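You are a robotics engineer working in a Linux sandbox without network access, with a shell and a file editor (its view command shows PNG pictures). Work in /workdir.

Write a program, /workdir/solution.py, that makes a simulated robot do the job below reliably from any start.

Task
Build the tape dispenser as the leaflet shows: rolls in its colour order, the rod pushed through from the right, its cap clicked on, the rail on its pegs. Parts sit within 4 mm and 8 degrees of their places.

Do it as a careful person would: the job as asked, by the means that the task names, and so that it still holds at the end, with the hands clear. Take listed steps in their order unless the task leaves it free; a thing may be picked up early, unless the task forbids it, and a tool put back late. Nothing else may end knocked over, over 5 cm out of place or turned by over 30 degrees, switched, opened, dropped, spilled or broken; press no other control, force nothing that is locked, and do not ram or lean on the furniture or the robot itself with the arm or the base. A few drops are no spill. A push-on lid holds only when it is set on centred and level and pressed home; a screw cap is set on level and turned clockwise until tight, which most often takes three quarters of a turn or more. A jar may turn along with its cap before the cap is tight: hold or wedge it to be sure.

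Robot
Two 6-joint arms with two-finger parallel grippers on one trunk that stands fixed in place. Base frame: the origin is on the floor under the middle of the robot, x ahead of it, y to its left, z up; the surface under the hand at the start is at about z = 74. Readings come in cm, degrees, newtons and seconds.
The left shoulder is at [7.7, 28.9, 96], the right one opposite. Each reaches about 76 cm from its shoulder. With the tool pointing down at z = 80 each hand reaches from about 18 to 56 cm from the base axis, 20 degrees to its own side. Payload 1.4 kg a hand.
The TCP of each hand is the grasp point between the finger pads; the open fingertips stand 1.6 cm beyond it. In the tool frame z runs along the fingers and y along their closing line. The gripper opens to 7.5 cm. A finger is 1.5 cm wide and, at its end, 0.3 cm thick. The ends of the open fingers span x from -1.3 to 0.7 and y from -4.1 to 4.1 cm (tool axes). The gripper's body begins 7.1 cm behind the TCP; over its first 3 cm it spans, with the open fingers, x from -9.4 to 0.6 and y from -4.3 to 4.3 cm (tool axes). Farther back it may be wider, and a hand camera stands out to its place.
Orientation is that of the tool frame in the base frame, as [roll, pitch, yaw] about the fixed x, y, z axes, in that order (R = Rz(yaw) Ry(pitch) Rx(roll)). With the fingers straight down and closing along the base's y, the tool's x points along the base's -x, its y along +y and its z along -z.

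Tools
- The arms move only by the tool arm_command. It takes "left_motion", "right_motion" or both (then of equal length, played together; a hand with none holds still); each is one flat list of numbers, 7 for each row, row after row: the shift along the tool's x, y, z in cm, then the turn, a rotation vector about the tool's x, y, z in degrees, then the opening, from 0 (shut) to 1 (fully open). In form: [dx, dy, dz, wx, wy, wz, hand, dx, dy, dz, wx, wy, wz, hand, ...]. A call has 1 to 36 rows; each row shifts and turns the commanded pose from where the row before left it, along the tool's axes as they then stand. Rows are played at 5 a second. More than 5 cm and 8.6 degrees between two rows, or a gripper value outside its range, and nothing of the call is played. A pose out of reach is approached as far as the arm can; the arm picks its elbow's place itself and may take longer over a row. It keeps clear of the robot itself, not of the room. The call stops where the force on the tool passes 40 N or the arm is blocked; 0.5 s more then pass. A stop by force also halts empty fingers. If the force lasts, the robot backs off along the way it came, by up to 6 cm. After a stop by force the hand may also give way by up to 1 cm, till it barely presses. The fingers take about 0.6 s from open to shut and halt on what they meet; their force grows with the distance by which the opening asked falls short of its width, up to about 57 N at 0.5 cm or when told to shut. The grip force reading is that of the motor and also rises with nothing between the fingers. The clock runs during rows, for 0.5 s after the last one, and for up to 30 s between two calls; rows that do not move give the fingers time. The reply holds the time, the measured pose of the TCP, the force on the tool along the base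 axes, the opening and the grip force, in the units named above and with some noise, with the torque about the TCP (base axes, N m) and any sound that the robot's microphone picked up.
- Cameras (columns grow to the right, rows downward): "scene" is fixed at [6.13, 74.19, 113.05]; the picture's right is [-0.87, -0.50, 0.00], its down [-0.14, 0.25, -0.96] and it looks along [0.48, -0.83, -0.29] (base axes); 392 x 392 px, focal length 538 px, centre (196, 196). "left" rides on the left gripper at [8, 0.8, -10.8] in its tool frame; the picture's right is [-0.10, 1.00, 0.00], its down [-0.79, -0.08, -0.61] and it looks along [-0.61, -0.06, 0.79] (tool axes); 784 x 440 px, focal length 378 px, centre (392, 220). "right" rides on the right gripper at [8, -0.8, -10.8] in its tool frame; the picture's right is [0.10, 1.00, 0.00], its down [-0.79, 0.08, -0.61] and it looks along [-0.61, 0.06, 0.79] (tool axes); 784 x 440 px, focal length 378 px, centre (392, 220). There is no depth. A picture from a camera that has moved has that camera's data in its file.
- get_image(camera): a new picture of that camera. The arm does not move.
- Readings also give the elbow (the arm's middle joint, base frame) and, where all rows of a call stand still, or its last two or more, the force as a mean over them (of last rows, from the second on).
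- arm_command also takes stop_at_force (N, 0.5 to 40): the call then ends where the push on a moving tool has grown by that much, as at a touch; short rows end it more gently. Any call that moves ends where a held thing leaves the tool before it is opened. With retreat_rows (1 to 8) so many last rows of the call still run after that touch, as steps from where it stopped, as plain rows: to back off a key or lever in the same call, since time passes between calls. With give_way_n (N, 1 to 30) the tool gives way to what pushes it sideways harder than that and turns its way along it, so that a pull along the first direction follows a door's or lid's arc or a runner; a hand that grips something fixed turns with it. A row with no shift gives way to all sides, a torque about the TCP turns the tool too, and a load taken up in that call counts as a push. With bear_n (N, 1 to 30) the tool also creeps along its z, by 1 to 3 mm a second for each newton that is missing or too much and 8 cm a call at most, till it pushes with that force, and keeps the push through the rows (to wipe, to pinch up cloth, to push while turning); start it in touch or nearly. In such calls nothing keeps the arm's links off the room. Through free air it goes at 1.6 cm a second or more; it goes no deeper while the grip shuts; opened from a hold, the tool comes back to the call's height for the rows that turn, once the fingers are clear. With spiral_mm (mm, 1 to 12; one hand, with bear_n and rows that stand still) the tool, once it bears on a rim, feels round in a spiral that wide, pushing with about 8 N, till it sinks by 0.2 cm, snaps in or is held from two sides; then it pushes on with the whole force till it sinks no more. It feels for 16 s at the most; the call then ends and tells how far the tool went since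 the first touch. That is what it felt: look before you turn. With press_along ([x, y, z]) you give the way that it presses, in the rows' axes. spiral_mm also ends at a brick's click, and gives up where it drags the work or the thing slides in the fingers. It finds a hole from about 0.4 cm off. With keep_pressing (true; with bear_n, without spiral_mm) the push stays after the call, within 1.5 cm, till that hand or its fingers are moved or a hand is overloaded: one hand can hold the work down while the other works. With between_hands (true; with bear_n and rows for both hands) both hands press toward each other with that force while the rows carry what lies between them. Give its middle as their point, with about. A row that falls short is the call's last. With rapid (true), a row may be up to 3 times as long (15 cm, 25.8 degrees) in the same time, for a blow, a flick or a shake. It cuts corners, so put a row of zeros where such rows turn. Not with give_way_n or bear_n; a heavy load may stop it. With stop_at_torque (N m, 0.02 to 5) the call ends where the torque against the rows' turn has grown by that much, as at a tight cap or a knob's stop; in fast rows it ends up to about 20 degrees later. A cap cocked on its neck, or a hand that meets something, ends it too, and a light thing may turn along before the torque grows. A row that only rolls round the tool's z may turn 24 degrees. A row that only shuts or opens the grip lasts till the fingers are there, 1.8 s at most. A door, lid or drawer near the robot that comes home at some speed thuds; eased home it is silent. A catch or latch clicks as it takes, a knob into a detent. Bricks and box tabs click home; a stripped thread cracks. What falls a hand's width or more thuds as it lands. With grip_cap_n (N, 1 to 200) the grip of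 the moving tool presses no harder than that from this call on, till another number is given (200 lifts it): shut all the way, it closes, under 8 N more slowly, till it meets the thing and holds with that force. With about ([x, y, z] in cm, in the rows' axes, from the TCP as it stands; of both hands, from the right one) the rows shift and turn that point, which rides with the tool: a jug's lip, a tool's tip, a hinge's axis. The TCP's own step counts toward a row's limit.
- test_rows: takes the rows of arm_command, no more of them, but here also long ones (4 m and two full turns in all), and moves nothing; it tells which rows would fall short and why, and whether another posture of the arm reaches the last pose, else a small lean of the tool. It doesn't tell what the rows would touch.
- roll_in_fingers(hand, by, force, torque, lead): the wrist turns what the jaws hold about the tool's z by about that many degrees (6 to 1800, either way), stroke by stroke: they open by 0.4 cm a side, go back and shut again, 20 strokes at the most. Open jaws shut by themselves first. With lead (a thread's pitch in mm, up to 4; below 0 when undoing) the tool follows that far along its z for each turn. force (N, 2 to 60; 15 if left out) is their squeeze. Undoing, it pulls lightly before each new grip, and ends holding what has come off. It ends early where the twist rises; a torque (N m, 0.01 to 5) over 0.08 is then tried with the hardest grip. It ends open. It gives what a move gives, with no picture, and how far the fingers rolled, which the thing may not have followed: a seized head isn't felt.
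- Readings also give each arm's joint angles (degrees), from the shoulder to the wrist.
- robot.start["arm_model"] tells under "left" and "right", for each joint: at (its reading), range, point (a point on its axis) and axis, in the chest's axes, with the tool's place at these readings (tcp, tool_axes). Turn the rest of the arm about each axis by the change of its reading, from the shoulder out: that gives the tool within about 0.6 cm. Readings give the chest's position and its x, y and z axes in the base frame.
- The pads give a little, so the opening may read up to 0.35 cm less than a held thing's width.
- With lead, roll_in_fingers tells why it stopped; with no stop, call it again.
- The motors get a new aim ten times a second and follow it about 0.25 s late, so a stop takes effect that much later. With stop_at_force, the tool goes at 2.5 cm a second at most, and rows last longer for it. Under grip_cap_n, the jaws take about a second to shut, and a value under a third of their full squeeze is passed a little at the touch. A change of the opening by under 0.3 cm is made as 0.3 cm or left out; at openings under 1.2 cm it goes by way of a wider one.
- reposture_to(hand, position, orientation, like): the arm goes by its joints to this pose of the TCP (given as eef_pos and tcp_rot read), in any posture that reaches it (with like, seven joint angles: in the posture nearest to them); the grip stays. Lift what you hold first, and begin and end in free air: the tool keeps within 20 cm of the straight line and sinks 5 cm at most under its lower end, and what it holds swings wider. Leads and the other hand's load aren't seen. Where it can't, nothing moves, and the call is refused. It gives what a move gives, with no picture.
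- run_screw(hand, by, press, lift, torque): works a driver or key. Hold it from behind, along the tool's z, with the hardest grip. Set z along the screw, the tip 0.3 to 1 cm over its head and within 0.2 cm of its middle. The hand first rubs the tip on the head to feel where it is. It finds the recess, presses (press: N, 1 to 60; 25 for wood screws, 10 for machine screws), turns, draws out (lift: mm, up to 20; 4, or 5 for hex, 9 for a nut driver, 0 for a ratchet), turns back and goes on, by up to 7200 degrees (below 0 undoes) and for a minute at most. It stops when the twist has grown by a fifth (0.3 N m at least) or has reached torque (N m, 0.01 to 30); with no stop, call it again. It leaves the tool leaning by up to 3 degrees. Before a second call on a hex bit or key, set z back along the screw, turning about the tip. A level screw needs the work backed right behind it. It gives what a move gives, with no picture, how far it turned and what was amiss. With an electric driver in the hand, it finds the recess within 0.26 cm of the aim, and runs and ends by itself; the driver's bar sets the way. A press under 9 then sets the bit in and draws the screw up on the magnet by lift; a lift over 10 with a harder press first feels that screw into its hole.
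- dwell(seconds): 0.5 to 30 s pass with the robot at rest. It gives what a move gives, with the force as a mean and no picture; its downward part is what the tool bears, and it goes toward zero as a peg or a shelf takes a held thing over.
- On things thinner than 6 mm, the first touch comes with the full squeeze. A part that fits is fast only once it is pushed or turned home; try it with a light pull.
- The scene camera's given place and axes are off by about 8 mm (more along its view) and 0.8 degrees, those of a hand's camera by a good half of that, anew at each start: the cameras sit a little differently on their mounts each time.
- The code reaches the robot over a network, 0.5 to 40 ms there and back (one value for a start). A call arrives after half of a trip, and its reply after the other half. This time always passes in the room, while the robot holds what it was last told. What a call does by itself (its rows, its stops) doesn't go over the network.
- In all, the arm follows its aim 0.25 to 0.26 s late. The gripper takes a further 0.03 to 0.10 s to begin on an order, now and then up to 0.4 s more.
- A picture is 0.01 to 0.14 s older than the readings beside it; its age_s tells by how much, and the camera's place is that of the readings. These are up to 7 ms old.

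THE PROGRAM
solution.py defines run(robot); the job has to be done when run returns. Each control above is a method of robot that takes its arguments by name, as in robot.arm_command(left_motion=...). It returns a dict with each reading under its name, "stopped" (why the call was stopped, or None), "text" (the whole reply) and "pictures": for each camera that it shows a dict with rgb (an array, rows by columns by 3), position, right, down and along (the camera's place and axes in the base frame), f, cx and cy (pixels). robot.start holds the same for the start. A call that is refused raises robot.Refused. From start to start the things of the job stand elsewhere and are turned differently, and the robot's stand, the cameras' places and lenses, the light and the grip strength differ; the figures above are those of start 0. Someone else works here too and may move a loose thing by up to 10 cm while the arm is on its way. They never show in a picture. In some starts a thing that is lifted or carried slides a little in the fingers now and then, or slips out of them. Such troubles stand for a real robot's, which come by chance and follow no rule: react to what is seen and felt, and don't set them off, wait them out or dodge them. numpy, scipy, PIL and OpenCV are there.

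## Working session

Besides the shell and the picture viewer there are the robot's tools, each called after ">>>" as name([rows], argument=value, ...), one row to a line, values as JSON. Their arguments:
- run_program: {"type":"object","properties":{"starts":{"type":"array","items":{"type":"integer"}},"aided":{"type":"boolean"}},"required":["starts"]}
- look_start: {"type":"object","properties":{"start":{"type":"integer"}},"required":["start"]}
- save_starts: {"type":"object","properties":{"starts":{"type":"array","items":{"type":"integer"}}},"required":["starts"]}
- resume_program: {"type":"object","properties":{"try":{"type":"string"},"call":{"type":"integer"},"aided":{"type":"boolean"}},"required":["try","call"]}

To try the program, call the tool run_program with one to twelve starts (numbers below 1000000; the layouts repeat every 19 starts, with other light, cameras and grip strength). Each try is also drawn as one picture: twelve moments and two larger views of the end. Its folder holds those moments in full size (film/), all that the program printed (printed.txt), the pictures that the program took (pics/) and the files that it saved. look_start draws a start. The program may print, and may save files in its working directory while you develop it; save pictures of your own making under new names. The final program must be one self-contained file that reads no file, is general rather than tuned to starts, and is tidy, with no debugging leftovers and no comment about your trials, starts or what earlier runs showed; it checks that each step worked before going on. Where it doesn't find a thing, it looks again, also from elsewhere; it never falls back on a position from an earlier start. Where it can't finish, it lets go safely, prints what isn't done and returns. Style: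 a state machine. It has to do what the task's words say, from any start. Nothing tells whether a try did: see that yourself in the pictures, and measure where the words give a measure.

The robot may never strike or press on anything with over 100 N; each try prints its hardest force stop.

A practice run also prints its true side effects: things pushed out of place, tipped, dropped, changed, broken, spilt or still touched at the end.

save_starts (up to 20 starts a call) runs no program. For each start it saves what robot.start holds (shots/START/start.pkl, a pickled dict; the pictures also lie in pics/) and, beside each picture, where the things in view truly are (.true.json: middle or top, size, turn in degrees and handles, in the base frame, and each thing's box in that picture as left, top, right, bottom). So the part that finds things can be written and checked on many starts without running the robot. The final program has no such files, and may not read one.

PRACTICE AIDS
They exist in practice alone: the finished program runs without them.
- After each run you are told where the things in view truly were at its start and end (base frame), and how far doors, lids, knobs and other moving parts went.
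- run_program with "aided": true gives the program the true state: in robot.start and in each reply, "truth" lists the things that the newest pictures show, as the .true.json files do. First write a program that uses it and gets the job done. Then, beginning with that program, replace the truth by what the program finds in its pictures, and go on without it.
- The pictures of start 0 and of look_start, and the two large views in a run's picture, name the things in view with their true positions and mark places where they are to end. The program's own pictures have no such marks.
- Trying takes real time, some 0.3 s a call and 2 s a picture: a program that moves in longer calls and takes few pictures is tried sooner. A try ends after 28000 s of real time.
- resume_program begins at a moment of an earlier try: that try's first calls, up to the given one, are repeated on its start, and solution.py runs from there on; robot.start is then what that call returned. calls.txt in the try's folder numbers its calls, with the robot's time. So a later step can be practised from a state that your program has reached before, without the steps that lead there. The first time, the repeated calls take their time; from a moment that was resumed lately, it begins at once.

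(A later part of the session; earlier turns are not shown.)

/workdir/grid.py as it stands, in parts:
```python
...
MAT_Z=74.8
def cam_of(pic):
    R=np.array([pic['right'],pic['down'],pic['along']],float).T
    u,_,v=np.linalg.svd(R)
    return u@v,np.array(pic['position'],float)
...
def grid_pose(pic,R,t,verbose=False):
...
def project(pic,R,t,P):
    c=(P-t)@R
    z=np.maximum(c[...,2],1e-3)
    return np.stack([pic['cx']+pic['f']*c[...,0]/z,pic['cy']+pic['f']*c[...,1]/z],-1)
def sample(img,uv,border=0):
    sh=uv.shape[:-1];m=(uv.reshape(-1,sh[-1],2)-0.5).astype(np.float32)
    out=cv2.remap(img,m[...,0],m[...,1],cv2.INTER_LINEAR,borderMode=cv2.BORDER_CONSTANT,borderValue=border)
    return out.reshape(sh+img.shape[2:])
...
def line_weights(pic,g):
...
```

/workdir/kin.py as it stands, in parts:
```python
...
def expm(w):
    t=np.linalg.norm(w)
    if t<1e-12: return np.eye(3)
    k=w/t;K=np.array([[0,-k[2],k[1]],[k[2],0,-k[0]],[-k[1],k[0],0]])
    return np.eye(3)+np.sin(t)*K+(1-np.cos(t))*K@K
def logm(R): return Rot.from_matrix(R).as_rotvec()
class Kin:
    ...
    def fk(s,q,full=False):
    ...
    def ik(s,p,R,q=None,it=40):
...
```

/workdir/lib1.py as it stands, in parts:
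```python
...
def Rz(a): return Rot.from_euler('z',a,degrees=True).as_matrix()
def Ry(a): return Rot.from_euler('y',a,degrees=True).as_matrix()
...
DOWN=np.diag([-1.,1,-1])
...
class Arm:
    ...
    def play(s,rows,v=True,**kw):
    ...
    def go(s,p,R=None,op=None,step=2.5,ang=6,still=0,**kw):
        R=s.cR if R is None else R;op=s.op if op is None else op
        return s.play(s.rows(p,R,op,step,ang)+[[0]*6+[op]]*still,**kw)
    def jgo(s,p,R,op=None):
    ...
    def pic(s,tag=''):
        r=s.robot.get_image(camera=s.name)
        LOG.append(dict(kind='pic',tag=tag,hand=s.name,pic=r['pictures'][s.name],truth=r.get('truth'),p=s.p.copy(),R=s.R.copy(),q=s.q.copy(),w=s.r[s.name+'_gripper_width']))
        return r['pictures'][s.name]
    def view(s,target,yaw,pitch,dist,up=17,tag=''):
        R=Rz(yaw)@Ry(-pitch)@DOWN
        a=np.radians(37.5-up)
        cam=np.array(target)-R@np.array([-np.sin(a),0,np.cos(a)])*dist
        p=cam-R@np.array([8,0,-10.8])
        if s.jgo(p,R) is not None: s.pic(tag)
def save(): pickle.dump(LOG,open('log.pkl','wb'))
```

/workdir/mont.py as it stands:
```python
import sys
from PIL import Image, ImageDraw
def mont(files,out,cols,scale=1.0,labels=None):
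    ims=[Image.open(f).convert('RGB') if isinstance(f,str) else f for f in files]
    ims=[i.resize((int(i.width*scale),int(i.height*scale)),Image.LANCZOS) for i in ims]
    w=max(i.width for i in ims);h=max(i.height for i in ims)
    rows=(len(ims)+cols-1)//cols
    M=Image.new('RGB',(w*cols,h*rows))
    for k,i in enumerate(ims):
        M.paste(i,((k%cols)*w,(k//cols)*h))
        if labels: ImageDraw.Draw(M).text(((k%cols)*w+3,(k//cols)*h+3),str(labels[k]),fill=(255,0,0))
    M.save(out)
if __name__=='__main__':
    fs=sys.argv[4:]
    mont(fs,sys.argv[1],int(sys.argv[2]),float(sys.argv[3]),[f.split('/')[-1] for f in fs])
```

```bash
cd /workdir; cat > prep.py <<'E'
import pickle,sys
from grid import *
for run in sys.argv[1:]:
    LL=pickle.load(open(f'runs/{run}/log.pkl','rb'));out=[];prev={}
    for l in LL:
        if l['kind']=='move':
            h=l['hand'];prev[h]=l;continue
        p=l['pic'];R,t=cam_of(p);g=grid_pose(p,R,t)
        if g is None or g['frac']<0.7: print('fail',g and g['frac']);continue
        m=prev[l['hand']]
        out.append(dict(hand=l['hand'],tag=l['tag'],q=l['q'],p=l['p'],R=l['R'],cR=R,ct=t,gR=g['R'],gt=g['t'],H=g['H'],cp=m['cp'],cRm=m['cR'],w=line_weights(p,g),k=g['k'],line=g['line'],e=g['e']))
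    pickle.dump(out,open(f'v/{run}.pkl','wb'))
E
python3 prep.py 006_start7 006_start9
cat > fit1.py <<'E'
import pickle,sys
from grid import *
from kin import *
from scipy.optimize import least_squares
np.set_printoptions(precision=2,suppress=True,linewidth=170)
for run,b in (('006_start7',[32.7,-4.5]),('006_start9',[38.2,0.3])):
  D=pickle.load(open(f'v/{run}.pkl','rb'));st=pickle.load(open(f'runs/{run}/start.pkl','rb'))
  for hand in ('left','right'):
    K=Kin(st,hand);d=[x for x in D if x['hand']==hand]
    for x in d:
        q,e=K.ik(x['p'],x['R'],x['q']);x['qq']=q
        x['qc'],_=K.ik(x['cp'],x['cRm'],x['q'])
        p,R,P,A=K.fk(q,True)
        pts=[(P[1]+P[2])/2,(P[2]+P[3])/2,P[4],P[5]+R[:,2]*5];ms=[1.0,0.8,0.5,0.9];first=[1,2,3,5]
        x['tau']=np.array([sum(m*np.cross(c-P[j],[0,0,-0.0981])@A[j] for c,m,f in zip(pts,ms,first) if f>=j) for j in range(6)])
        x['mR']=R.T@x['cR'];x['mt']=R.T@(x['ct']-p)
    print(hand,'q diff',np.std([x['qq']-x['q'] for x in d],0),np.mean([x['qq']-x['q'] for x in d],0),'mount',np.mean([x['mt'] for x in d],0),np.std([x['mt'] for x in d],0))
    print(' lag',np.mean([x['qq']-x['qc'] for x in d],0),np.std([x['qq']-x['qc'] for x in d],0),np.max([abs(x['qq']-x['qc']) for x in d],0))
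    for mode in (0,1,2):
        def res(v,wrap=True):
            out=[]
            for x in d:
                dq=v[:6].copy()
                if mode>=1: dq+=v[15:21]*x['tau']
                if mode>=2: dq+=v[21:27]*np.clip((x['qq']-x['qc'])/0.3,-1,1)
                p,R=K.fk(x['qq']+dq)
                Rc=R@expm(np.radians(v[6:9]))@x['mR'];tc=p+R@(x['mt']+v[9:12])
                B=expm(np.radians([0,0,v[14]]))
                Rb=B.T@Rc;tb=B.T@(tc-np.r_[b+v[12:14],0])
                e=x['gt']-tb;e[:2]=(e[:2]+1)%2-1
                out.append(np.r_[np.degrees(logm(x['gR']@Rb.T))/4,e])
            return np.array(out)
        pr=np.r_[[3]*6,[0.5]*3,[0.4]*3,.05,.05,1,[1]*6,[0.5]*6]
        v=np.zeros(27)
        r0=least_squares(lambda v:np.r_[res(v)[:,[0,1,2,5]].ravel()/0.1,v/pr],v)
        r=least_squares(lambda v:np.r_[res(v).ravel()/0.1,v/pr],r0.x,loss='soft_l1')
        e=res(r.x);v=r.x
        print(' ',mode,'rms',e.std(0)*[4,4,4,1,1,1],'max',abs(e).max(0)*[4,4,4,1,1,1],'\n      dq',v[:6],'mount',v[6:12],'board',v[12:15],'sag',v[15:21],'bl',v[21:])
E
python3 fit1.py
```

```text
fail 0.5248868778280543
fail 0.5276995305164319
left q diff [0.04 0.05 0.06 0.05 0.04 0.05] [ 0.01 -0.   -0.02  0.01  0.01  0.  ] mount [  7.97   0.72 -10.81] [0.07 0.05 0.02]
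 lag [ 0.01 -0.01  0.2  -0.11 -0.02 -0.04] [0.28 0.71 0.79 0.45 0.43 0.45] [0.69 1.3  2.04 1.02 0.76 0.91]
  0 rms [0.28 0.19 0.21 0.1  0.09 0.09] max [0.86 0.6  0.44 0.37 0.19 0.21] 
      dq [ 0.65 -0.41  1.41 -1.83  1.76  3.61] mount [-0.03 -0.62 -0.06 -0.4  -0.08 -0.62] board [ 0.05 -0.15  0.07] sag [0. 0. 0. 0. 0. 0.] bl [0. 0. 0. 0. 0. 0.]
  1 rms [0.25 0.19 0.21 0.1  0.08 0.08] max [0.75 0.54 0.45 0.35 0.2  0.19] 
      dq [ 0.61 -0.96  0.   -1.49  1.75  3.63] mount [-0.03 -0.75 -0.05 -0.39 -0.08 -0.42] board [ 0.05 -0.11  0.13] sag [-0.    0.06  0.25  0.37  0.81 -0.  ] bl [0. 0. 0. 0. 0. 0.]
  2 rms [0.23 0.17 0.13 0.08 0.06 0.07] max [0.63 0.46 0.28 0.3  0.15 0.14] 
      dq [ 0.7  -0.74 -0.26 -1.39  1.76  3.63] mount [-0.03 -0.72 -0.06 -0.37 -0.08 -0.4 ] board [ 0.06 -0.18  0.03] sag [-0.    0.05  0.26  0.28  0.29  0.  ] bl [0.17 0.06 0.09 0.07 0.15 0.11]
right q diff [0.05 0.04 0.06 0.05 0.04 0.05] [ 0.01  0.   -0.01 -0.    0.01  0.01] mount [  8.05  -0.79 -10.98] [0.07 0.09 0.02]
 lag [-0.03 -0.02  0.18 -0.23 -0.02 -0.1 ] [0.26 0.62 0.59 0.37 0.37 0.4 ] [0.58 1.28 1.27 0.94 0.59 0.85]
  0 rms [0.33 0.29 0.18 0.14 0.06 0.14] max [0.71 0.99 0.4  0.49 0.16 0.33] 
      dq [-0.49  0.02  0.68 -1.79 -1.68 -2.08] mount [-0.1  -0.07 -0.12  0.02  0.23 -0.24] board [2.32 0.08 0.42] sag [0. 0. 0. 0. 0. 0.] bl [0. 0. 0. 0. 0. 0.]
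  1 rms [0.29 0.3  0.19 0.12 0.05 0.12] max [0.65 1.18 0.42 0.48 0.13 0.34] 
      dq [-0.4  -0.53 -2.02 -1.34 -1.67 -2.07] mount [-0.12 -0.15 -0.12  0.03  0.22 -0.01] board [0.28 0.1  0.5 ] sag [0.   0.07 0.5  0.29 0.45 0.  ] bl [0. 0. 0. 0. 0. 0.]
  2 rms [0.32 0.3  0.13 0.18 0.17 0.18] max [0.62 0.99 0.33 0.41 0.37 0.46] 
      dq [ 1.47 -0.79  1.71 -1.29 -1.69 -2.2 ] mount [-0.15 -0.28  0.07  1.02 -0.61  0.05] board [0.6  0.07 2.3 ] sag [ 0.    0.11 -0.39  1.76  0.61  0.  ] bl [0.22 0.03 0.05 0.09 0.17 0.06]
left q diff [0.04 0.05 0.08 0.07 0.04 0.04] [-0.    0.01 -0.   -0.    0.02 -0.01] mount [  7.93   0.82 -10.81] [0.06 0.06 0.03]
 lag [ 0.02 -0.05  0.02  0.   -0.04 -0.  ] [0.27 0.75 0.63 0.41 0.42 0.5 ] [0.46 1.9  1.41 0.92 0.74 1.02]
  0 rms [0.38 0.19 0.18 0.12 0.1  0.12] max [0.93 0.8  0.42 0.48 0.27 0.36] 
      dq [-0.1  -0.27  1.17 -1.16  0.75  5.62] mount [-0.39  0.33 -0.01 -0.1  -0.12 -0.2 ] board [ 0.11 -0.1   0.74] sag [0. 0. 0. 0. 0. 0.] bl [0. 0. 0. 0. 0. 0.]
  1 rms [0.35 0.26 0.18 0.11 0.09 0.08] max [0.93 0.95 0.37 0.46 0.21 0.27] 
      dq [-0.1  -1.1  -2.3  -0.61  0.77  5.65] mount [-0.39  0.18 -0.02 -0.11 -0.13  0.06] board [ 0.06 -0.06  0.77] sag [-0.    0.07  0.7   0.08  0.81 -0.  ] bl [0. 0. 0. 0. 0. 0.]
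  2 rms [0.35 0.25 0.12 0.1  0.07 0.08] max [0.88 0.89 0.27 0.44 0.16 0.26] 
      dq [-0.11 -0.92 -2.29 -0.6   0.77  5.62] mount [-0.37  0.18 -0.02 -0.11 -0.14  0.04] board [ 0.09 -0.08  0.74] sag [-0.    0.07  0.67 -0.01  0.63 -0.  ] bl [0.13 0.05 0.1  0.07 0.07 0.09]
right q diff [0.03 0.05 0.07 0.06 0.05 0.04] [ 0.   -0.01  0.01 -0.01  0.01  0.01] mount [  7.88  -0.81 -10.95] [0.08 0.1  0.03]
 lag [ 0.04 -0.15  0.18 -0.03 -0.16 -0.25] [0.25 0.72 0.64 0.44 0.44 0.53] [0.56 1.36 1.45 0.92 0.91 1.09]
  0 rms [0.27 0.17 0.16 0.11 0.12 0.07] max [0.47 0.43 0.47 0.27 0.25 0.18] 
      dq [ 0.23  0.26  0.31  2.79  1.65 -0.52] mount [ 0.15 -0.35  0.07 -0.13 -0.21  0.37] board [-0.94 -0.28  0.27] sag [0. 0. 0. 0. 0. 0.] bl [0. 0. 0. 0. 0. 0.]
  1 rms [0.25 0.17 0.16 0.28 0.21 0.18] max [0.46 0.46 0.42 0.83 0.6  0.43] 
      dq [ 1.04 -0.53 -0.8   2.61  1.59 -0.48] mount [ 0.17 -0.46 -0.17 -0.35  1.71  0.34] board [0.37 0.08 1.3 ] sag [ 0.    0.04  0.38  0.44 -0.05  0.  ] bl [0. 0. 0. 0. 0. 0.]
  2 rms [0.28 0.27 0.13 0.39 0.4  0.24] max [0.63 0.81 0.25 0.89 0.86 0.58] 
      dq [2.68 0.15 3.05 1.9  1.59 0.55] mount [ 0.35 -0.39 -0.11  0.41  2.19 -0.22] board [-0.11 -0.16  1.86] sag [ 0.    0.07 -0.47  0.22 -0.34  0.  ] bl [0.27 0.39 0.42 0.16 0.29 0.04]
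```

```bash
cd /workdir; cat > p11.py <<'E'
import pickle
from grid import *
L=[l for l in pickle.load(open('runs/005_start11/log.pkl','rb')) if l['kind']=='pic']
V=[]
for i,l in enumerate(L):
    p=l['pic'];R,t=cam_of(p)
    g=grid_pose(p,R,t+[0.2,0.6 if l['hand']=='left' else 0.7,0])
    V.append(dict(pic=p,R=g['R'],t=g['t']-[34,4,MAT_Z],hand=l['hand'],w=l['w'],tag=l['tag']))
pickle.dump(V,open('v/V11.pkl','wb'))
E
python3 p11.py; cat > meas.py <<'E'
import pickle
from grid import *
from PIL import Image,ImageDraw
from mont import mont
V=pickle.load(open('v/V11.pkl','rb'))
def plane(v,o,a,b,ra,rb,res=0.02,step=1.0):
    A,B=np.meshgrid(np.arange(ra[0],ra[1],res)+res/2,np.arange(rb[1],rb[0],-res)-res/2)
    P=np.array(o,float)+A[...,None]*np.array(a)+B[...,None]*np.array(b)
    im=Image.fromarray(sample(v['pic']['rgb'],project(v['pic'],v['R'],v['t'],P)));d=ImageDraw.Draw(im)
    for x in np.arange(np.ceil(ra[0]/step)*step,ra[1],step):
        for y in np.arange(np.ceil(rb[0]/step)*step,rb[1],step):
            u,w=(x-ra[0])/res,(rb[1]-y)/res;d.line([u-2,w,u+2,w],fill=(255,0,0));d.line([u,w-2,u,w+2],fill=(255,0,0))
        d.text(((x-ra[0])/res-4,0),'%g'%x,fill=(0,200,0))
    for y in np.arange(np.ceil(rb[0]/step)*step,rb[1],step): d.text((0,(rb[1]-y)/res-5),'%g'%y,fill=(0,200,0))
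    return im
E
python3 - <<'E'
from meas import *
c=np.array([5.3,1.5,0])
ims=[plane(V[3],c+[-4.8,0,0],[0,1,0],[0,0,1],(1,11),(-1,5),0.0125),plane(V[12],c+[0,10,0],[1,0,0],[0,0,1],(-5,5),(-1,5),0.0125),
plane(V[10],c+[0,0,2.7],[0,1,0],[1,0,0],(1,11),(-5.3,5.3),0.0125),plane(V[11],c+[0,0,2.7],[0,1,0],[1,0,0],(1,11),(-5.3,5.3),0.0125)]
M=Image.new('RGB',(1600,480+848))
for k,i in enumerate(ims): M.paste(i,((k%2)*800,(k//2)*480))
M.save('v/a.png')
E
```

```text
(no output)
```

View /workdir/v/a.png

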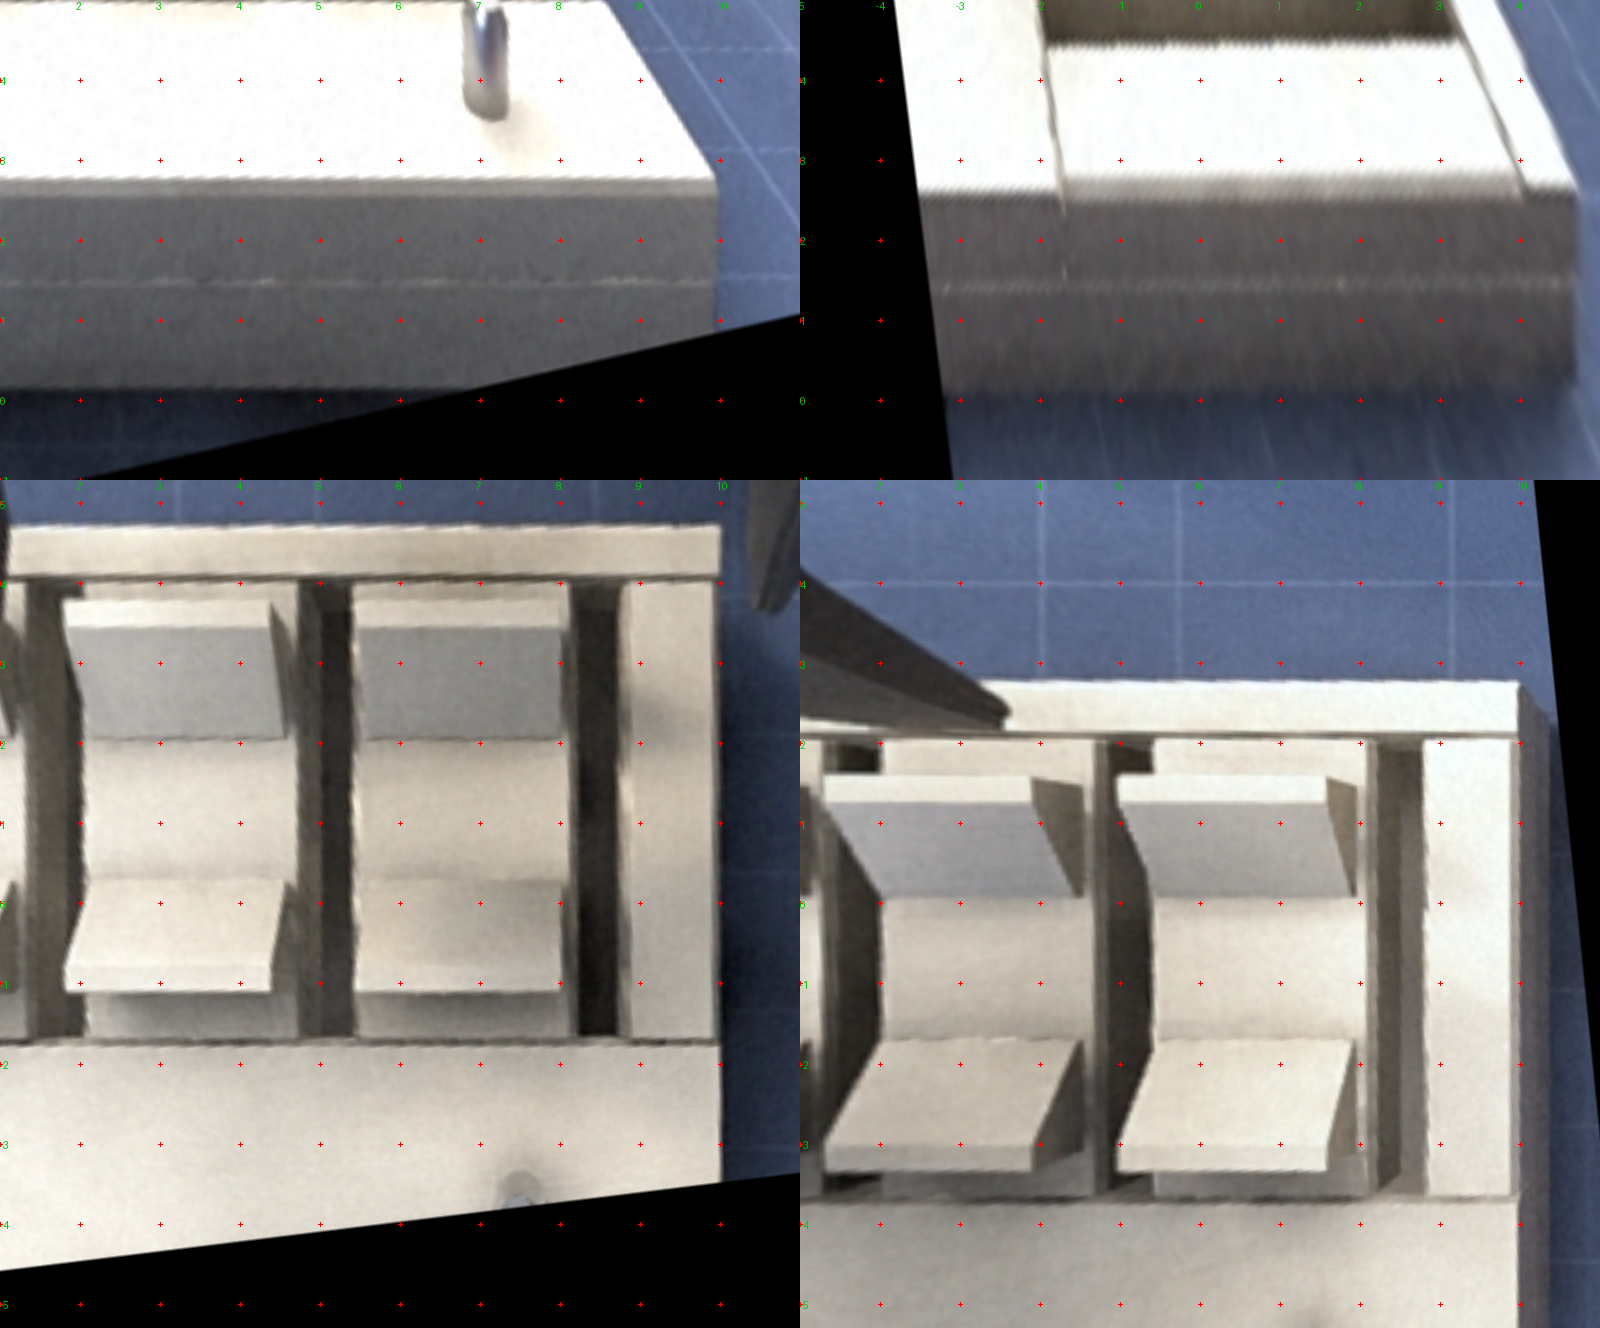

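```bash
cd /workdir; cat > e1.py <<'E'
def run(robot):
    L=Arm(robot,'left');R=Arm(robot,'right')
    pickle.dump(robot.start,open('start.pkl','wb'))
    R.jgo([28,-25,98],DOWN)
    c=np.array([27,8,82.])
    for yaw,op in ((0,1),(0,0),(-45,1),(-90,1),(-90,0),(-130,1),(45,1),(70,1)):
        R.jgo([28,-20,92],Rz(90)@Ry(-25)@DOWN)
        L.jgo(c,Rz(yaw)@DOWN,op);L.go(L.cp,still=4);L.pic('own')
        R.view(c+[0,0,3],90,28,27,up=8,tag='oth');R.go(R.cp,still=4);R.pic('oth2')
    R.jgo([28,-25,98],DOWN)
    L.jgo([30,5,92],DOWN)
    for op in (1,0.75,0.5,0.25,0):
        L.go(L.cp,op=op,still=5);L.pic('fing')
        R.go(R.cp,op=op,still=5);R.pic('fing')
    for x in (26,24,22,20,18,16):
      for z in (80,86,92):
        for yaw in (0,-90):
            rows=[0]*7
            s=L;p=np.array([x,15.,z]);d=s.cR.T@(p-s.cp)
            rows=[0,0,0,0,0,-yaw,1]+list((Rz(yaw)@DOWN).T@(p-s.cp))+[0,0,0,1]
            r=robot.test_rows(left_motion=[float(a) for a in rows]);print(x,z,yaw,r['text'][:230].replace('\n',' '))
    save()
E
cat kin.py lib1.py e1.py > solution.py
```

```text
(no output)
```

>>> run_program(starts=[18])

```text
start 18: the program ran to its end; ended at 113 s after 124 calls; force stops 0; side effects: none; picture: runs/007_start18/film.png
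truly, at the start (base frame, cm): dispenser base middle [43.8, -12.8, 76.8], turned -91.0 degrees; divider middle [41.0, 29.1, 78.5], turned -91.0 degrees; divider middle [41.0, 25.1, 78.5], turned -91.0 degrees; divider middle [41.0, 21.1, 78.5], turned -91.0 degrees; divider middle [40.9, 17.1, 78.5], turned -91.0 degrees; divider middle [40.9, 13.1, 78.5], turned -91.0 degrees; divider middle [40.8, 9.1, 78.5], turned -91.0 degrees; washi tape middle [26.9, -36.5, 77.2], turned 175.0 degrees; washi tape middle [26.8, -47.7, 77.2], turned 175.0 degrees; washi tape middle [27.0, -25.3, 77.2], turned 175.0 degrees; washi tape middle [26.9, -42.1, 77.2], turned 175.0 degrees; washi tape middle [27.0, -30.9, 77.2], turned 175.0 degrees; dispenser rod middle [44.9, -36.2, 76.2], turned -98.0 degrees; front rail middle [21.9, -6.3, 76.3], turned 102.0 degrees; end cap middle [27.9, 13.2, 76.2], turned -91.0 degrees; blue project board middle [32.7, -9.3, 75.1], turned -91.0 degrees
truly, at the end (base frame, cm): dispenser base middle [43.8, -12.8, 76.8], turned -91.0 degrees; divider middle [41.0, 29.1, 78.5], turned -91.0 degrees; divider middle [41.0, 25.1, 78.5], turned -91.0 degrees; divider middle [41.0, 21.1, 78.5], turned -91.0 degrees; divider middle [40.9, 17.1, 78.5], turned -91.0 degrees; divider middle [40.9, 13.1, 78.5], turned -91.0 degrees; divider middle [40.8, 9.1, 78.5], turned -91.0 degrees; washi tape middle [26.9, -36.5, 77.2], turned 175.0 degrees; washi tape middle [26.8, -47.7, 77.2], turned 175.0 degrees; washi tape middle [27.0, -25.3, 77.2], turned 175.0 degrees; washi tape middle [26.9, -42.1, 77.2], turned 175.0 degrees; washi tape middle [27.0, -30.9, 77.2], turned 175.0 degrees; dispenser rod middle [44.9, -36.2, 76.2], turned -98.0 degrees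; front rail middle [21.9, -6.3, 76.3], turned 102.0 degrees; end cap middle [27.9, 13.2, 76.2], turned -91.0 degrees; blue project board middle [32.7, -9.3, 75.1], turned -91.0 degrees
26 80 0 every row is in reach
26 80 -90 every row is in reach
26 86 0 every row is in reach
26 86 -90 every row is in reach
26 92 0 every row is in reach
26 92 -90 every row is in reach
24 80 0 every row is in reach
24 80 -90 every row is in reach
24 86 0 every row is in reach
24 86 -90 every row is in reach
24 92 0 every row is in reach
24 92 -90 every row is in reach
22 80 0 every row is in reach
22 80 -90 every row is in reach
22 86 0 every row is in reach
22 86 -90 every row is in reach
22 92 0 every row is in reach
22 92 -90 every row is in reach
20 80 0 every row is in reach
20 80 -90 every row is in reach
20 86 0 every row is in reach
20 86 -90 every row is in reach
20 92 0 every row is in reach
20 92 -90 every row is in reach
18 80 0 every row is in reach
18 80 -90 left hand would fall short: row 2 (row 2: the arm would meet the robot's body; short by 1.0 cm and 0.0 degrees; no clear posture reaches the last pose from here; it does with the tool turned by [0.0, 15.0, 0.0] degrees about the b
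18 86 0 every row is in reach
18 86 -90 every row is in reach
18 92 0 every row is in reach
18 92 -90 every row is in reach
16 80 0 left hand would fall short: row 2 (row 2: the arm would meet the robot's body; short by 1.6 cm and 0.0 degrees; no clear posture reaches the last pose from here)
16 80 -90 left hand would fall short: row 2 (row 2: the arm would meet the robot's body; short by 3.3 cm and 0.0 degrees; no clear posture reaches the last pose from here)
16 86 0 left hand would fall short: row 2 (row 2: the arm would meet the robot's body; short by 1.4 cm and 0.0 degrees; no clear posture reaches the last pose from here)
16 86 -90 left hand would fall short: row 2 (row 2: the arm would meet the robot's body; short by 1.0 cm and 0.0 degrees; no clear posture reaches the last pose from here)
16 92 0 every row is in reach
16 92 -90 every row is in reach
```

```bash
cd /workdir; python3 - <<'E'
import pickle
from PIL import Image
from mont import mont
L=[l for l in pickle.load(open('runs/007_start18/log.pkl','rb')) if l['kind']=='pic']
B=[(i,l) for i,l in enumerate(L) if l['tag']=='oth2']
mont([Image.fromarray(l['pic']['rgb'][:,200:600]) for i,l in B],'v/a.png',4,1,[i for i,l in B])
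E
```

```text
(no output)
```

View /workdir/v/a.png

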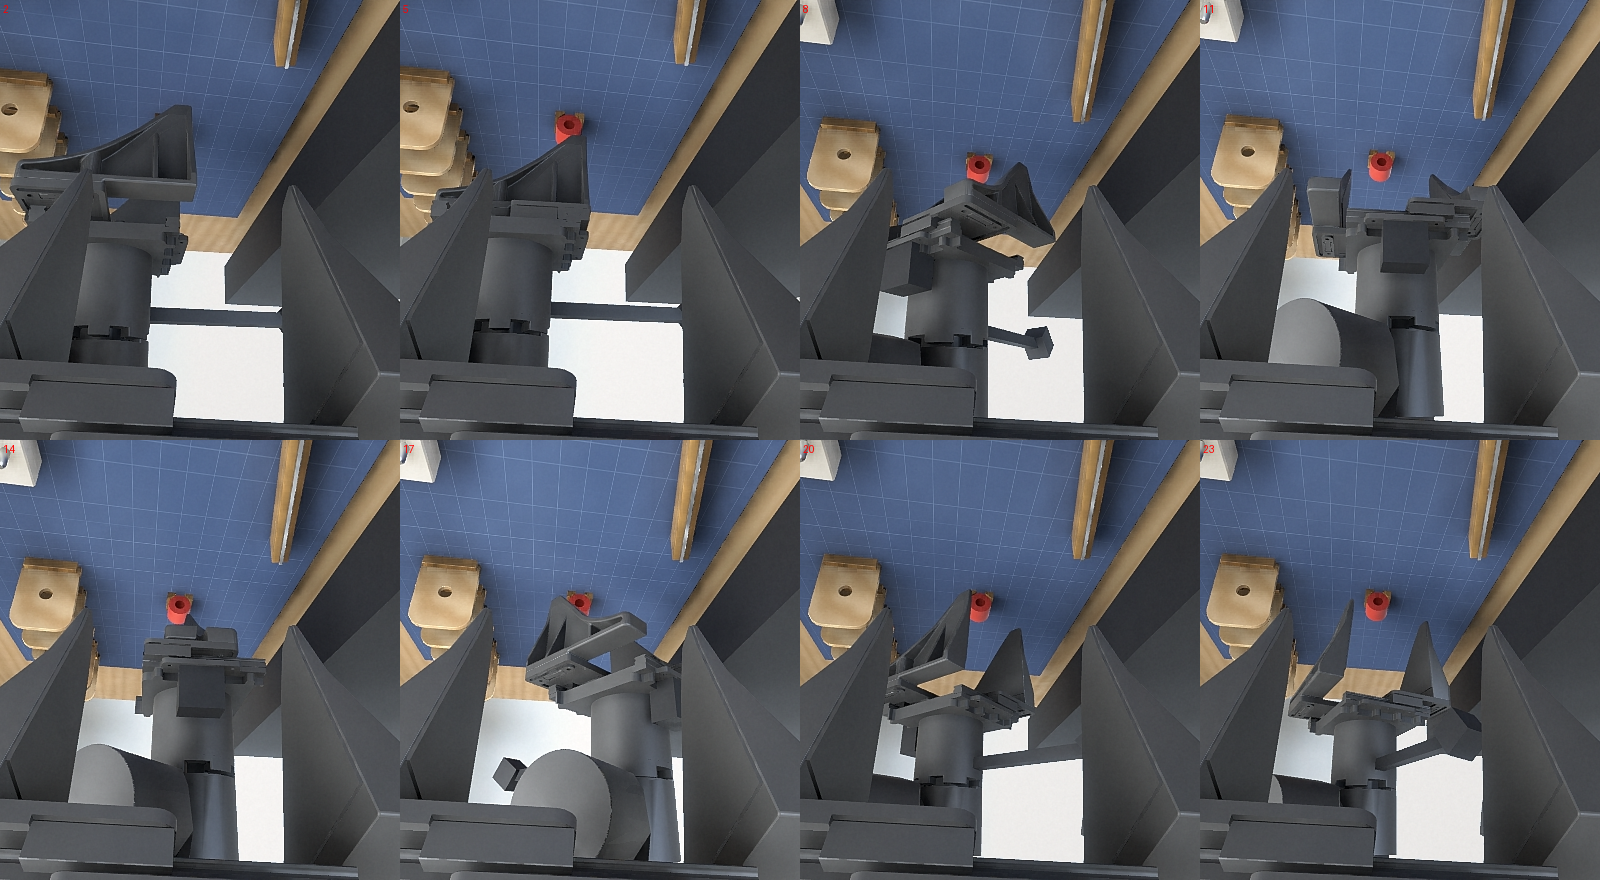

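```bash
cd /workdir; python3 - <<'E'
import pickle
from grid import *
from kin import *
np.set_printoptions(precision=3,suppress=True,linewidth=170)
def rpy(a): return Rot.from_euler('xyz',a,degrees=True).as_matrix()
LL=pickle.load(open('runs/007_start18/log.pkl','rb'))
st=pickle.load(open('runs/007_start18/start.pkl','rb'))
for l in [l for l in LL if l['kind']=='pic'][:16]:
    R,t=cam_of(l['pic']);K=Kin(st,l['hand']);p,Rk=K.fk(l['q'])
    print(l['hand'][0],l['tag'],l['R'].T@(t-l['p']),np.degrees(logm(l['R'].T@R)),'fk',Rk.T@(t-p),p-l['p'])
for s in range(6):
    st=pickle.load(open(f'shots/{s}/start.pkl','rb'))
    for h in ('left','right'):
        R,t=cam_of(st['pictures'][h]);Rt=rpy(st[h+'_tcp_rot']);print(s,h,Rt.T@(t-st[h+'_eef_pos']),np.degrees(logm(Rt.T@R)))
E
```

```text
l own [  8.033   0.718 -10.727] [-28.515 -31.363  91.679] fk [  8.024   0.723 -10.759] [-0.014  0.017 -0.039]
r oth [  7.763  -0.68  -10.918] [-30.589 -27.707  81.074] fk [  7.77   -0.7   -10.908] [-0.021  0.007  0.022]
r oth2 [  7.776  -0.68  -10.914] [-30.583 -27.717  81.05 ] fk [  7.77   -0.7   -10.908] [-0.021 -0.003  0.012]
l own [  8.032   0.746 -10.761] [-28.486 -31.37   91.683] fk [  8.023   0.743 -10.758] [-0.011  0.006  0.001]
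r oth [  7.731  -0.7   -10.903] [-30.545 -27.648  81.019] fk [  7.72  -0.68 -10.9 ] [ 0.037 -0.014 -0.011]
r oth2 [  7.728  -0.698 -10.911] [-30.572 -27.64   81.085] fk [  7.732  -0.704 -10.917] [-0.008  0.003 -0.011]
l own [  7.945   0.661 -10.734] [-28.478 -31.396  91.707] fk [  7.955   0.678 -10.729] [-0.007 -0.02   0.005]
r oth [  7.756  -0.678 -10.959] [-30.563 -27.645  81.053] fk [  7.755  -0.696 -10.947] [-0.038 -0.011  0.004]
r oth2 [  7.757  -0.668 -10.959] [-30.542 -27.714  81.095] fk [  7.741  -0.697 -10.951] [-0.028 -0.021 -0.006]
l own [  7.833   0.649 -10.779] [-28.56  -31.334  91.718] fk [  7.829   0.664 -10.727] [ 0.016 -0.     0.053]
r oth [  7.783  -0.7   -10.905] [-30.593 -27.712  81.075] fk [  7.758  -0.706 -10.923] [-0.01  -0.011 -0.021]
r oth2 [  7.777  -0.71  -10.914] [-30.556 -27.635  81.063] fk [  7.788  -0.664 -10.894] [ 0.039 -0.002  0.019]
l own [  7.87    0.683 -10.714] [-28.466 -31.375  91.763] fk [  7.867   0.69  -10.737] [-0.004  0.008 -0.026]
r oth [  7.764  -0.687 -10.916] [-30.597 -27.643  81.046] fk [  7.757  -0.684 -10.93 ] [-0.013 -0.006 -0.024]
r oth2 [  7.765  -0.676 -10.916] [-30.575 -27.699  81.081] fk [  7.739  -0.684 -10.922] [-0.003 -0.026 -0.024]
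l own [  7.812   0.718 -10.738] [-28.489 -31.304  91.739] fk [  7.768   0.727 -10.719] [0.028 0.047 0.013]
0 left [  7.904   0.796 -10.785] [-28.5   -31.402  91.729]
0 right [  7.929  -0.894 -10.943] [-30.601 -27.795  81.072]
1 left [  8.038   0.833 -10.803] [-28.427 -31.476  91.802]
1 right [  7.952  -0.673 -10.949] [-30.547 -27.801  81.171]
2 left [  8.055   0.788 -10.817] [-28.467 -31.408  91.89 ]
2 right [  8.007  -0.677 -10.965] [-30.668 -27.78   81.181]
3 left [  8.011   0.695 -10.821] [-28.416 -31.384  91.837]
3 right [  8.094  -0.731 -10.931] [-30.57  -27.775  81.115]
4 left [  7.997   0.693 -10.851] [-28.384 -31.5    91.838]
4 right [  8.157  -0.784 -10.993] [-30.587 -27.874  81.151]
5 left [  8.015   0.696 -10.816] [-28.49  -31.322  91.728]
5 right [  8.165  -0.788 -10.959] [-30.733 -27.708  81.093]
```

```bash
cd /workdir; cat > t2.py <<'E'
import pickle
from kin import *
import matplotlib
E
python3 t2.py; cat > t2.py <<'E'
import pickle
from kin import *
from PIL import Image,ImageDraw
np.set_printoptions(precision=2,suppress=True,linewidth=170)
def rpy(a): return Rot.from_euler('xyz',a,degrees=True).as_matrix()
M=Image.new('RGB',(1500,1000),'white');d=ImageDraw.Draw(M);row=0
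for run in ('006_start7','006_start9'):
  LL=pickle.load(open(f'runs/{run}/log.pkl','rb'));st=pickle.load(open(f'runs/{run}/start.pkl','rb'))
  for hand in ('left','right'):
    K=Kin(st,hand);pq=None;D=[]
    for l in LL:
        if l['kind']!='move' or l['hand']!=hand: continue
        q=np.array(l['r'][hand+'_joint angles'])[J];qc,_=K.ik(l['cp'],l['cR'],q)
        p,R,P,A=K.fk(q,True)
        pts=[(P[1]+P[2])/2,(P[2]+P[3])/2,P[4],P[5]+R[:,2]*5];ms=[1.0,0.8,0.5,0.9];first=[1,2,3,5]
        tau=np.array([sum(m*np.cross(c-P[j],[0,0,-0.0981])@A[j] for c,m,f in zip(pts,ms,first) if f>=j) for j in range(6)])
        if pq is not None: D.append((qc-pq,q-qc,tau))
        pq=qc
    D=np.array(D)
    for j in range(6):
        x0,y0=j*250+125,row*250+125
        d.line([x0-120,y0,x0+120,y0],fill='gray');d.line([x0,y0-120,x0,y0+120],fill='gray')
        for s in (-1,1): d.line([x0-120,y0+s*60,x0+120,y0+s*60],fill=(220,220,220))
        for dq,lag,tau in D[:,:,j]:
            if abs(dq)<0.02: continue
            x=x0+np.arcsinh(dq)*22;y=y0-lag*60;d.ellipse([x-2,y-2,x+2,y+2],fill='blue')
        b=abs(D[:,0,j])>4
        X=np.c_[np.sign(D[b,0,j]),np.ones(b.sum()),D[b,2,j]-D[b,2,j].mean(),np.sign(D[b,0,j])*(abs(D[b,2,j])-abs(D[b,2,j]).mean())]
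        c=np.linalg.lstsq(X,D[b,1,j],rcond=1e-3)[0];print(hand,j,c,'res',np.std(X@c-D[b,1,j]).round(2),'tau',D[b,2,j].mean().round(1),D[b,2,j].std().round(1))
    row+=1
M.save('v/a.png')
E
python3 t2.py
```

```text
left 0 [-0.23  0.01  0.    0.  ] res 0.15 tau 0.0 0.0
left 1 [-0.67  0.08  0.01 -0.09] res 0.22 tau 6.0 1.7
left 2 [-0.66  0.16  0.28 -0.04] res 0.36 tau 4.7 0.3
left 3 [-0.33 -0.06  0.17  0.08] res 0.28 tau 0.4 0.2
left 4 [-0.5   0.02 -0.32 -0.69] res 0.12 tau -0.0 0.1
left 5 [-0.43 -0.04 -0.    0.  ] res 0.2 tau 0.0 0.0
right 0 [-0.2  0.   0.   0. ] res 0.16 tau 0.0 0.0
right 1 [-0.55  0.13 -0.01 -0.14] res 0.24 tau 5.8 1.6
right 2 [-0.5   0.16  0.52  0.01] res 0.3 tau 4.6 0.3
right 3 [-0.33 -0.19 -0.06  0.17] res 0.22 tau 0.3 0.3
right 4 [-0.44  0.01 -0.81 -1.11] res 0.13 tau -0.0 0.1
right 5 [-0.36 -0.01 -0.    0.  ] res 0.16 tau -0.0 0.0
left 0 [-0.25  0.02  0.    0.  ] res 0.14 tau 0.0 0.0
left 1 [-0.7   0.16  0.03 -0.07] res 0.17 tau 7.0 1.8
left 2 [-0.52 -0.05 -0.   -0.33] res 0.24 tau 4.7 0.2
left 3 [-0.35  0.    0.06 -0.02] res 0.2 tau 0.4 0.2
left 4 [-0.34 -0.04  0.92  0.79] res 0.16 tau -0.1 0.1
left 5 [-0.5   0.02  0.    0.  ] res 0.21 tau 0.0 0.0
right 0 [-0.18  0.07  0.    0.  ] res 0.14 tau 0.0 0.0
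right 1 [-0.62  0.03 -0.06 -0.05] res 0.24 tau 7.0 1.7
right 2 [-0.56  0.04  0.31 -0.53] res 0.33 tau 4.7 0.2
right 3 [-0.37  0.03 -0.09 -0.23] res 0.24 tau 0.4 0.2
right 4 [-0.43 -0.12  0.29 -0.07] res 0.14 tau -0.0 0.1
right 5 [-0.51 -0.13  0.    0.  ] res 0.21 tau 0.0 0.0Traceback (most recent call last):
  File "/workdir/t2.py", line 3, in <module>
    import matplotlib
ModuleNotFoundError: No module named 'matplotlib'
```

View /workdir/v/a.png

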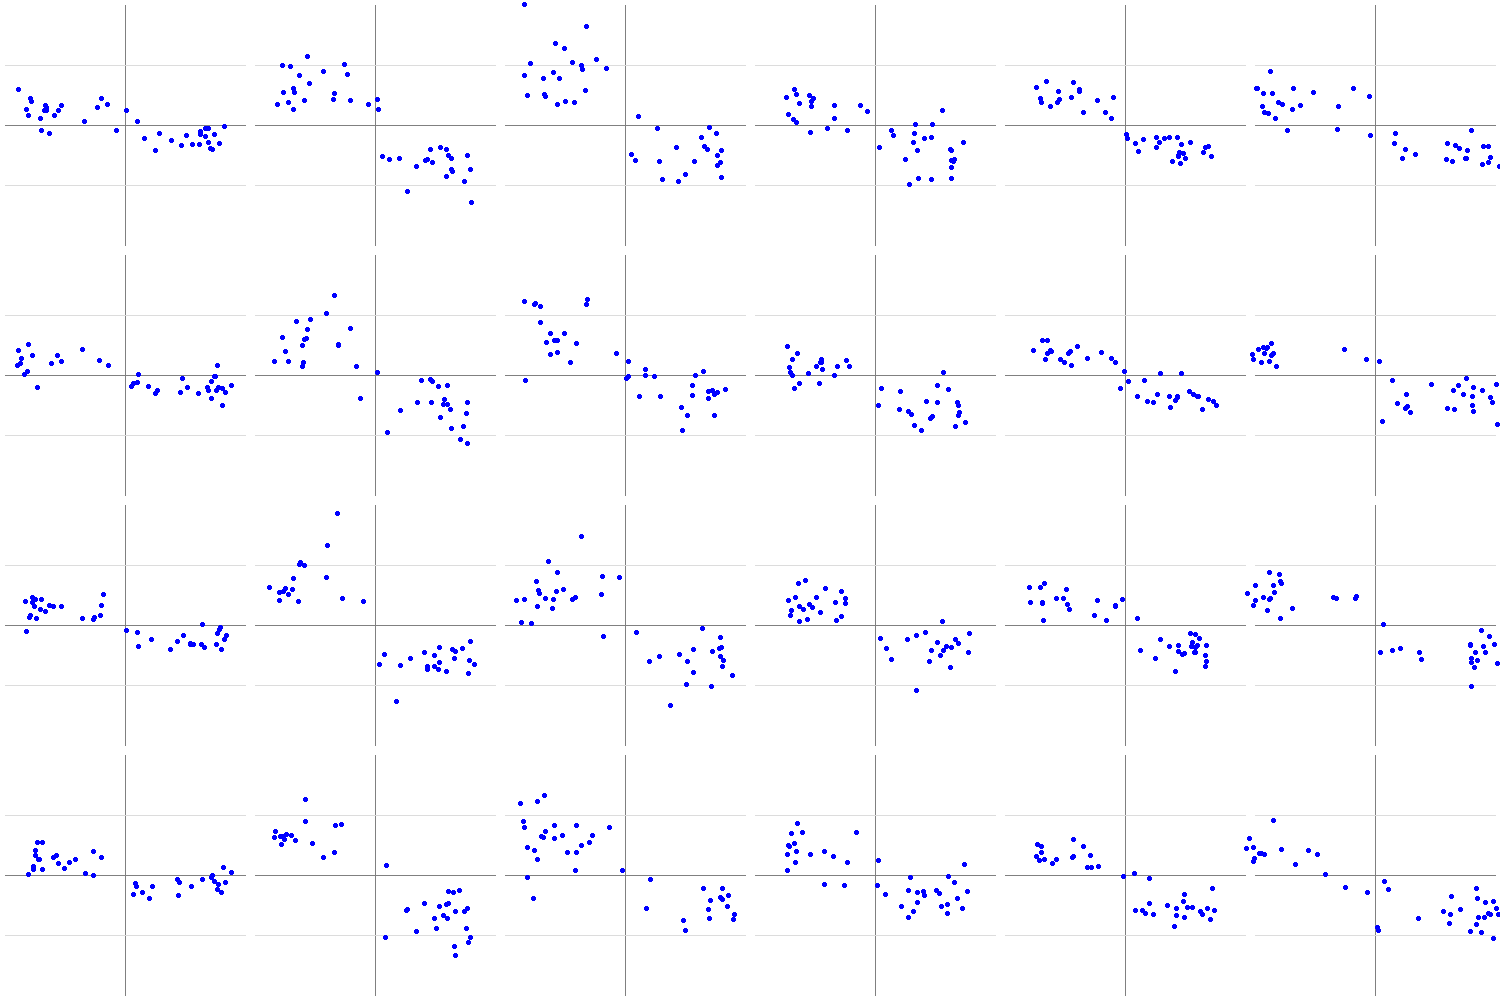

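```bash
cd /workdir; cat > e1.py <<'E'
def run(robot):
    L=Arm(robot,'left');R=Arm(robot,'right')
    pickle.dump(robot.start,open('start.pkl','wb'))
    R.jgo([28,-30,98],DOWN)
    L.jgo([31,3,88],Rz(-90)@DOWN)
    q0,_=L.K.ik(L.cp,L.cR,L.q)
    D=[]
    def qgo(qs,tag):
        rows=[]
        for q in qs:
            p,Rm=L.K.fk(q);rows+=L.rows(p,Rm,1,n=1)
        L.play(rows);qq,_=L.K.ik(L.p,L.R,L.q);D.append((tag,qs[-1]-q0,(qq+L.q)/2-q0,L.p.copy()))
    u=np.array([1,1,-1,1,1,1.])
    for k in list(range(1,41))+list(range(39,-1,-1)):
        qgo([q0+u*0.1*k],'ramp')
    for k in range(3): qgo([q0]*10,'rest')
    rng=np.random.default_rng(0)
    d=np.array([.25,.7,.6,.35,.45,.45])
    for k in range(14):
        q=q0+rng.normal(size=6)*1.0
        qgo([q],'step')
        n=16
        qgo([q+d*2.2*(1-i/n)*(-1)**i for i in range(n+1)],'dither')
    for k in range(14):
        q=q0+rng.normal(size=6)*1.0
        qgo([q],'step')
        n=12
        qgo([q+d*2.0*(1-i/n)*(-1)**i for i in range(n+1) for _ in (0,1)],'dither2')
    pickle.dump(D,open('D.pkl','wb'))
E
cat kin.py lib1.py e1.py > solution.py
```

```text
(no output)
```

>>> run_program(starts=[7], aided=true)

```text
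start 7: the program ran to its end; ended at 227 s after 141 calls; force stops 0; side effects: none; picture: runs/008_start7/film.png
truly, at the start (base frame, cm): dispenser base middle [38.0, -2.9, 76.8], turned -90.0 degrees; divider middle [40.5, 34.1, 78.5], turned -90.0 degrees; divider middle [40.5, 30.1, 78.5], turned -90.0 degrees; divider middle [40.6, 26.1, 78.5], turned -90.0 degrees; divider middle [40.6, 22.1, 78.5], turned -90.0 degrees; divider middle [40.6, 18.1, 78.5], turned -90.0 degrees; divider middle [40.6, 14.1, 78.5], turned -90.0 degrees; washi tape middle [27.4, -31.7, 77.2], turned -180.0 degrees; washi tape middle [27.4, -42.9, 77.2], turned -180.0 degrees; washi tape middle [27.3, -20.5, 77.2], turned -180.0 degrees; washi tape middle [27.4, -37.3, 77.2], turned -180.0 degrees; washi tape middle [27.3, -26.1, 77.2], turned -180.0 degrees; dispenser rod middle [45.4, -31.1, 76.2], turned -91.0 degrees; front rail middle [29.2, -2.7, 76.3], turned 92.0 degrees; end cap middle [27.6, 18.0, 76.2], turned -90.0 degrees; blue project board middle [32.7, -4.5, 75.1], turned -90.0 degrees
truly, at the end (base frame, cm): dispenser base middle [38.0, -2.9, 76.8], turned -90.0 degrees; divider middle [40.5, 34.1, 78.5], turned -90.0 degrees; divider middle [40.5, 30.1, 78.5], turned -90.0 degrees; divider middle [40.6, 26.1, 78.5], turned -90.0 degrees; divider middle [40.6, 22.1, 78.5], turned -90.0 degrees; divider middle [40.6, 18.1, 78.5], turned -90.0 degrees; divider middle [40.6, 14.1, 78.5], turned -90.0 degrees; washi tape middle [27.4, -31.7, 77.2], turned -180.0 degrees; washi tape middle [27.4, -42.9, 77.2], turned -180.0 degrees; washi tape middle [27.3, -20.5, 77.2], turned -180.0 degrees; washi tape middle [27.4, -37.3, 77.2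], turned -180.0 degrees; washi tape middle [27.3, -26.1, 77.2], turned -180.0 degrees; dispenser rod middle [45.4, -31.1, 76.2], turned -91.0 degrees; front rail middle [29.2, -2.7, 76.3], turned 92.0 degrees; end cap middle [27.6, 18.0, 76.2], turned -90.0 degrees; blue project board middle [32.7, -4.5, 75.1], turned -90.0 degrees
```

```bash
cd /workdir; cat > t2.py <<'E'
import pickle,glob,numpy as np
from PIL import Image,ImageDraw
np.set_printoptions(precision=2,suppress=True,linewidth=170)
D=pickle.load(open(sorted(glob.glob('runs/*/D.pkl'))[-1],'rb'))
M=Image.new('RGB',(1200,800),'white');d=ImageDraw.Draw(M)
u=np.array([1,1,-1,1,1,1.])
for j in range(6):
    x0,y0=(j%3)*400+20,(j//3)*400+340
    d.line([x0,y0,x0+320,y0-320],fill='gray')
    pts=[(x0+a[j]*u[j]*80,y0-b[j]*u[j]*80) for t,a,b,p in D if t=='ramp']
    d.line(pts,fill='blue')
    for x,y in pts: d.ellipse([x-1,y-1,x+1,y+1],fill='red')
M.save('v/a.png')
for tag in ('rest','step','dither','dither2'):
    e=np.array([b-a for t,a,b,p in D if t==tag]);print(tag,e.mean(0),e.std(0))
E
python3 t2.py
```

```text
rest [ 0.32  1.   -0.61  0.36  0.27  0.51] [0.01 0.02 0.03 0.02 0.01 0.02]
step [-0.05 -0.06  0.33 -0.01 -0.1  -0.14] [0.29 0.73 0.48 0.35 0.35 0.37]
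dither [-0.04 -0.08  0.24  0.09 -0.14 -0.15] [0.06 0.14 0.24 0.19 0.08 0.14]
dither2 [-0.06 -0.13  0.27  0.02 -0.15 -0.18] [0.08 0.14 0.17 0.11 0.08 0.07]
```

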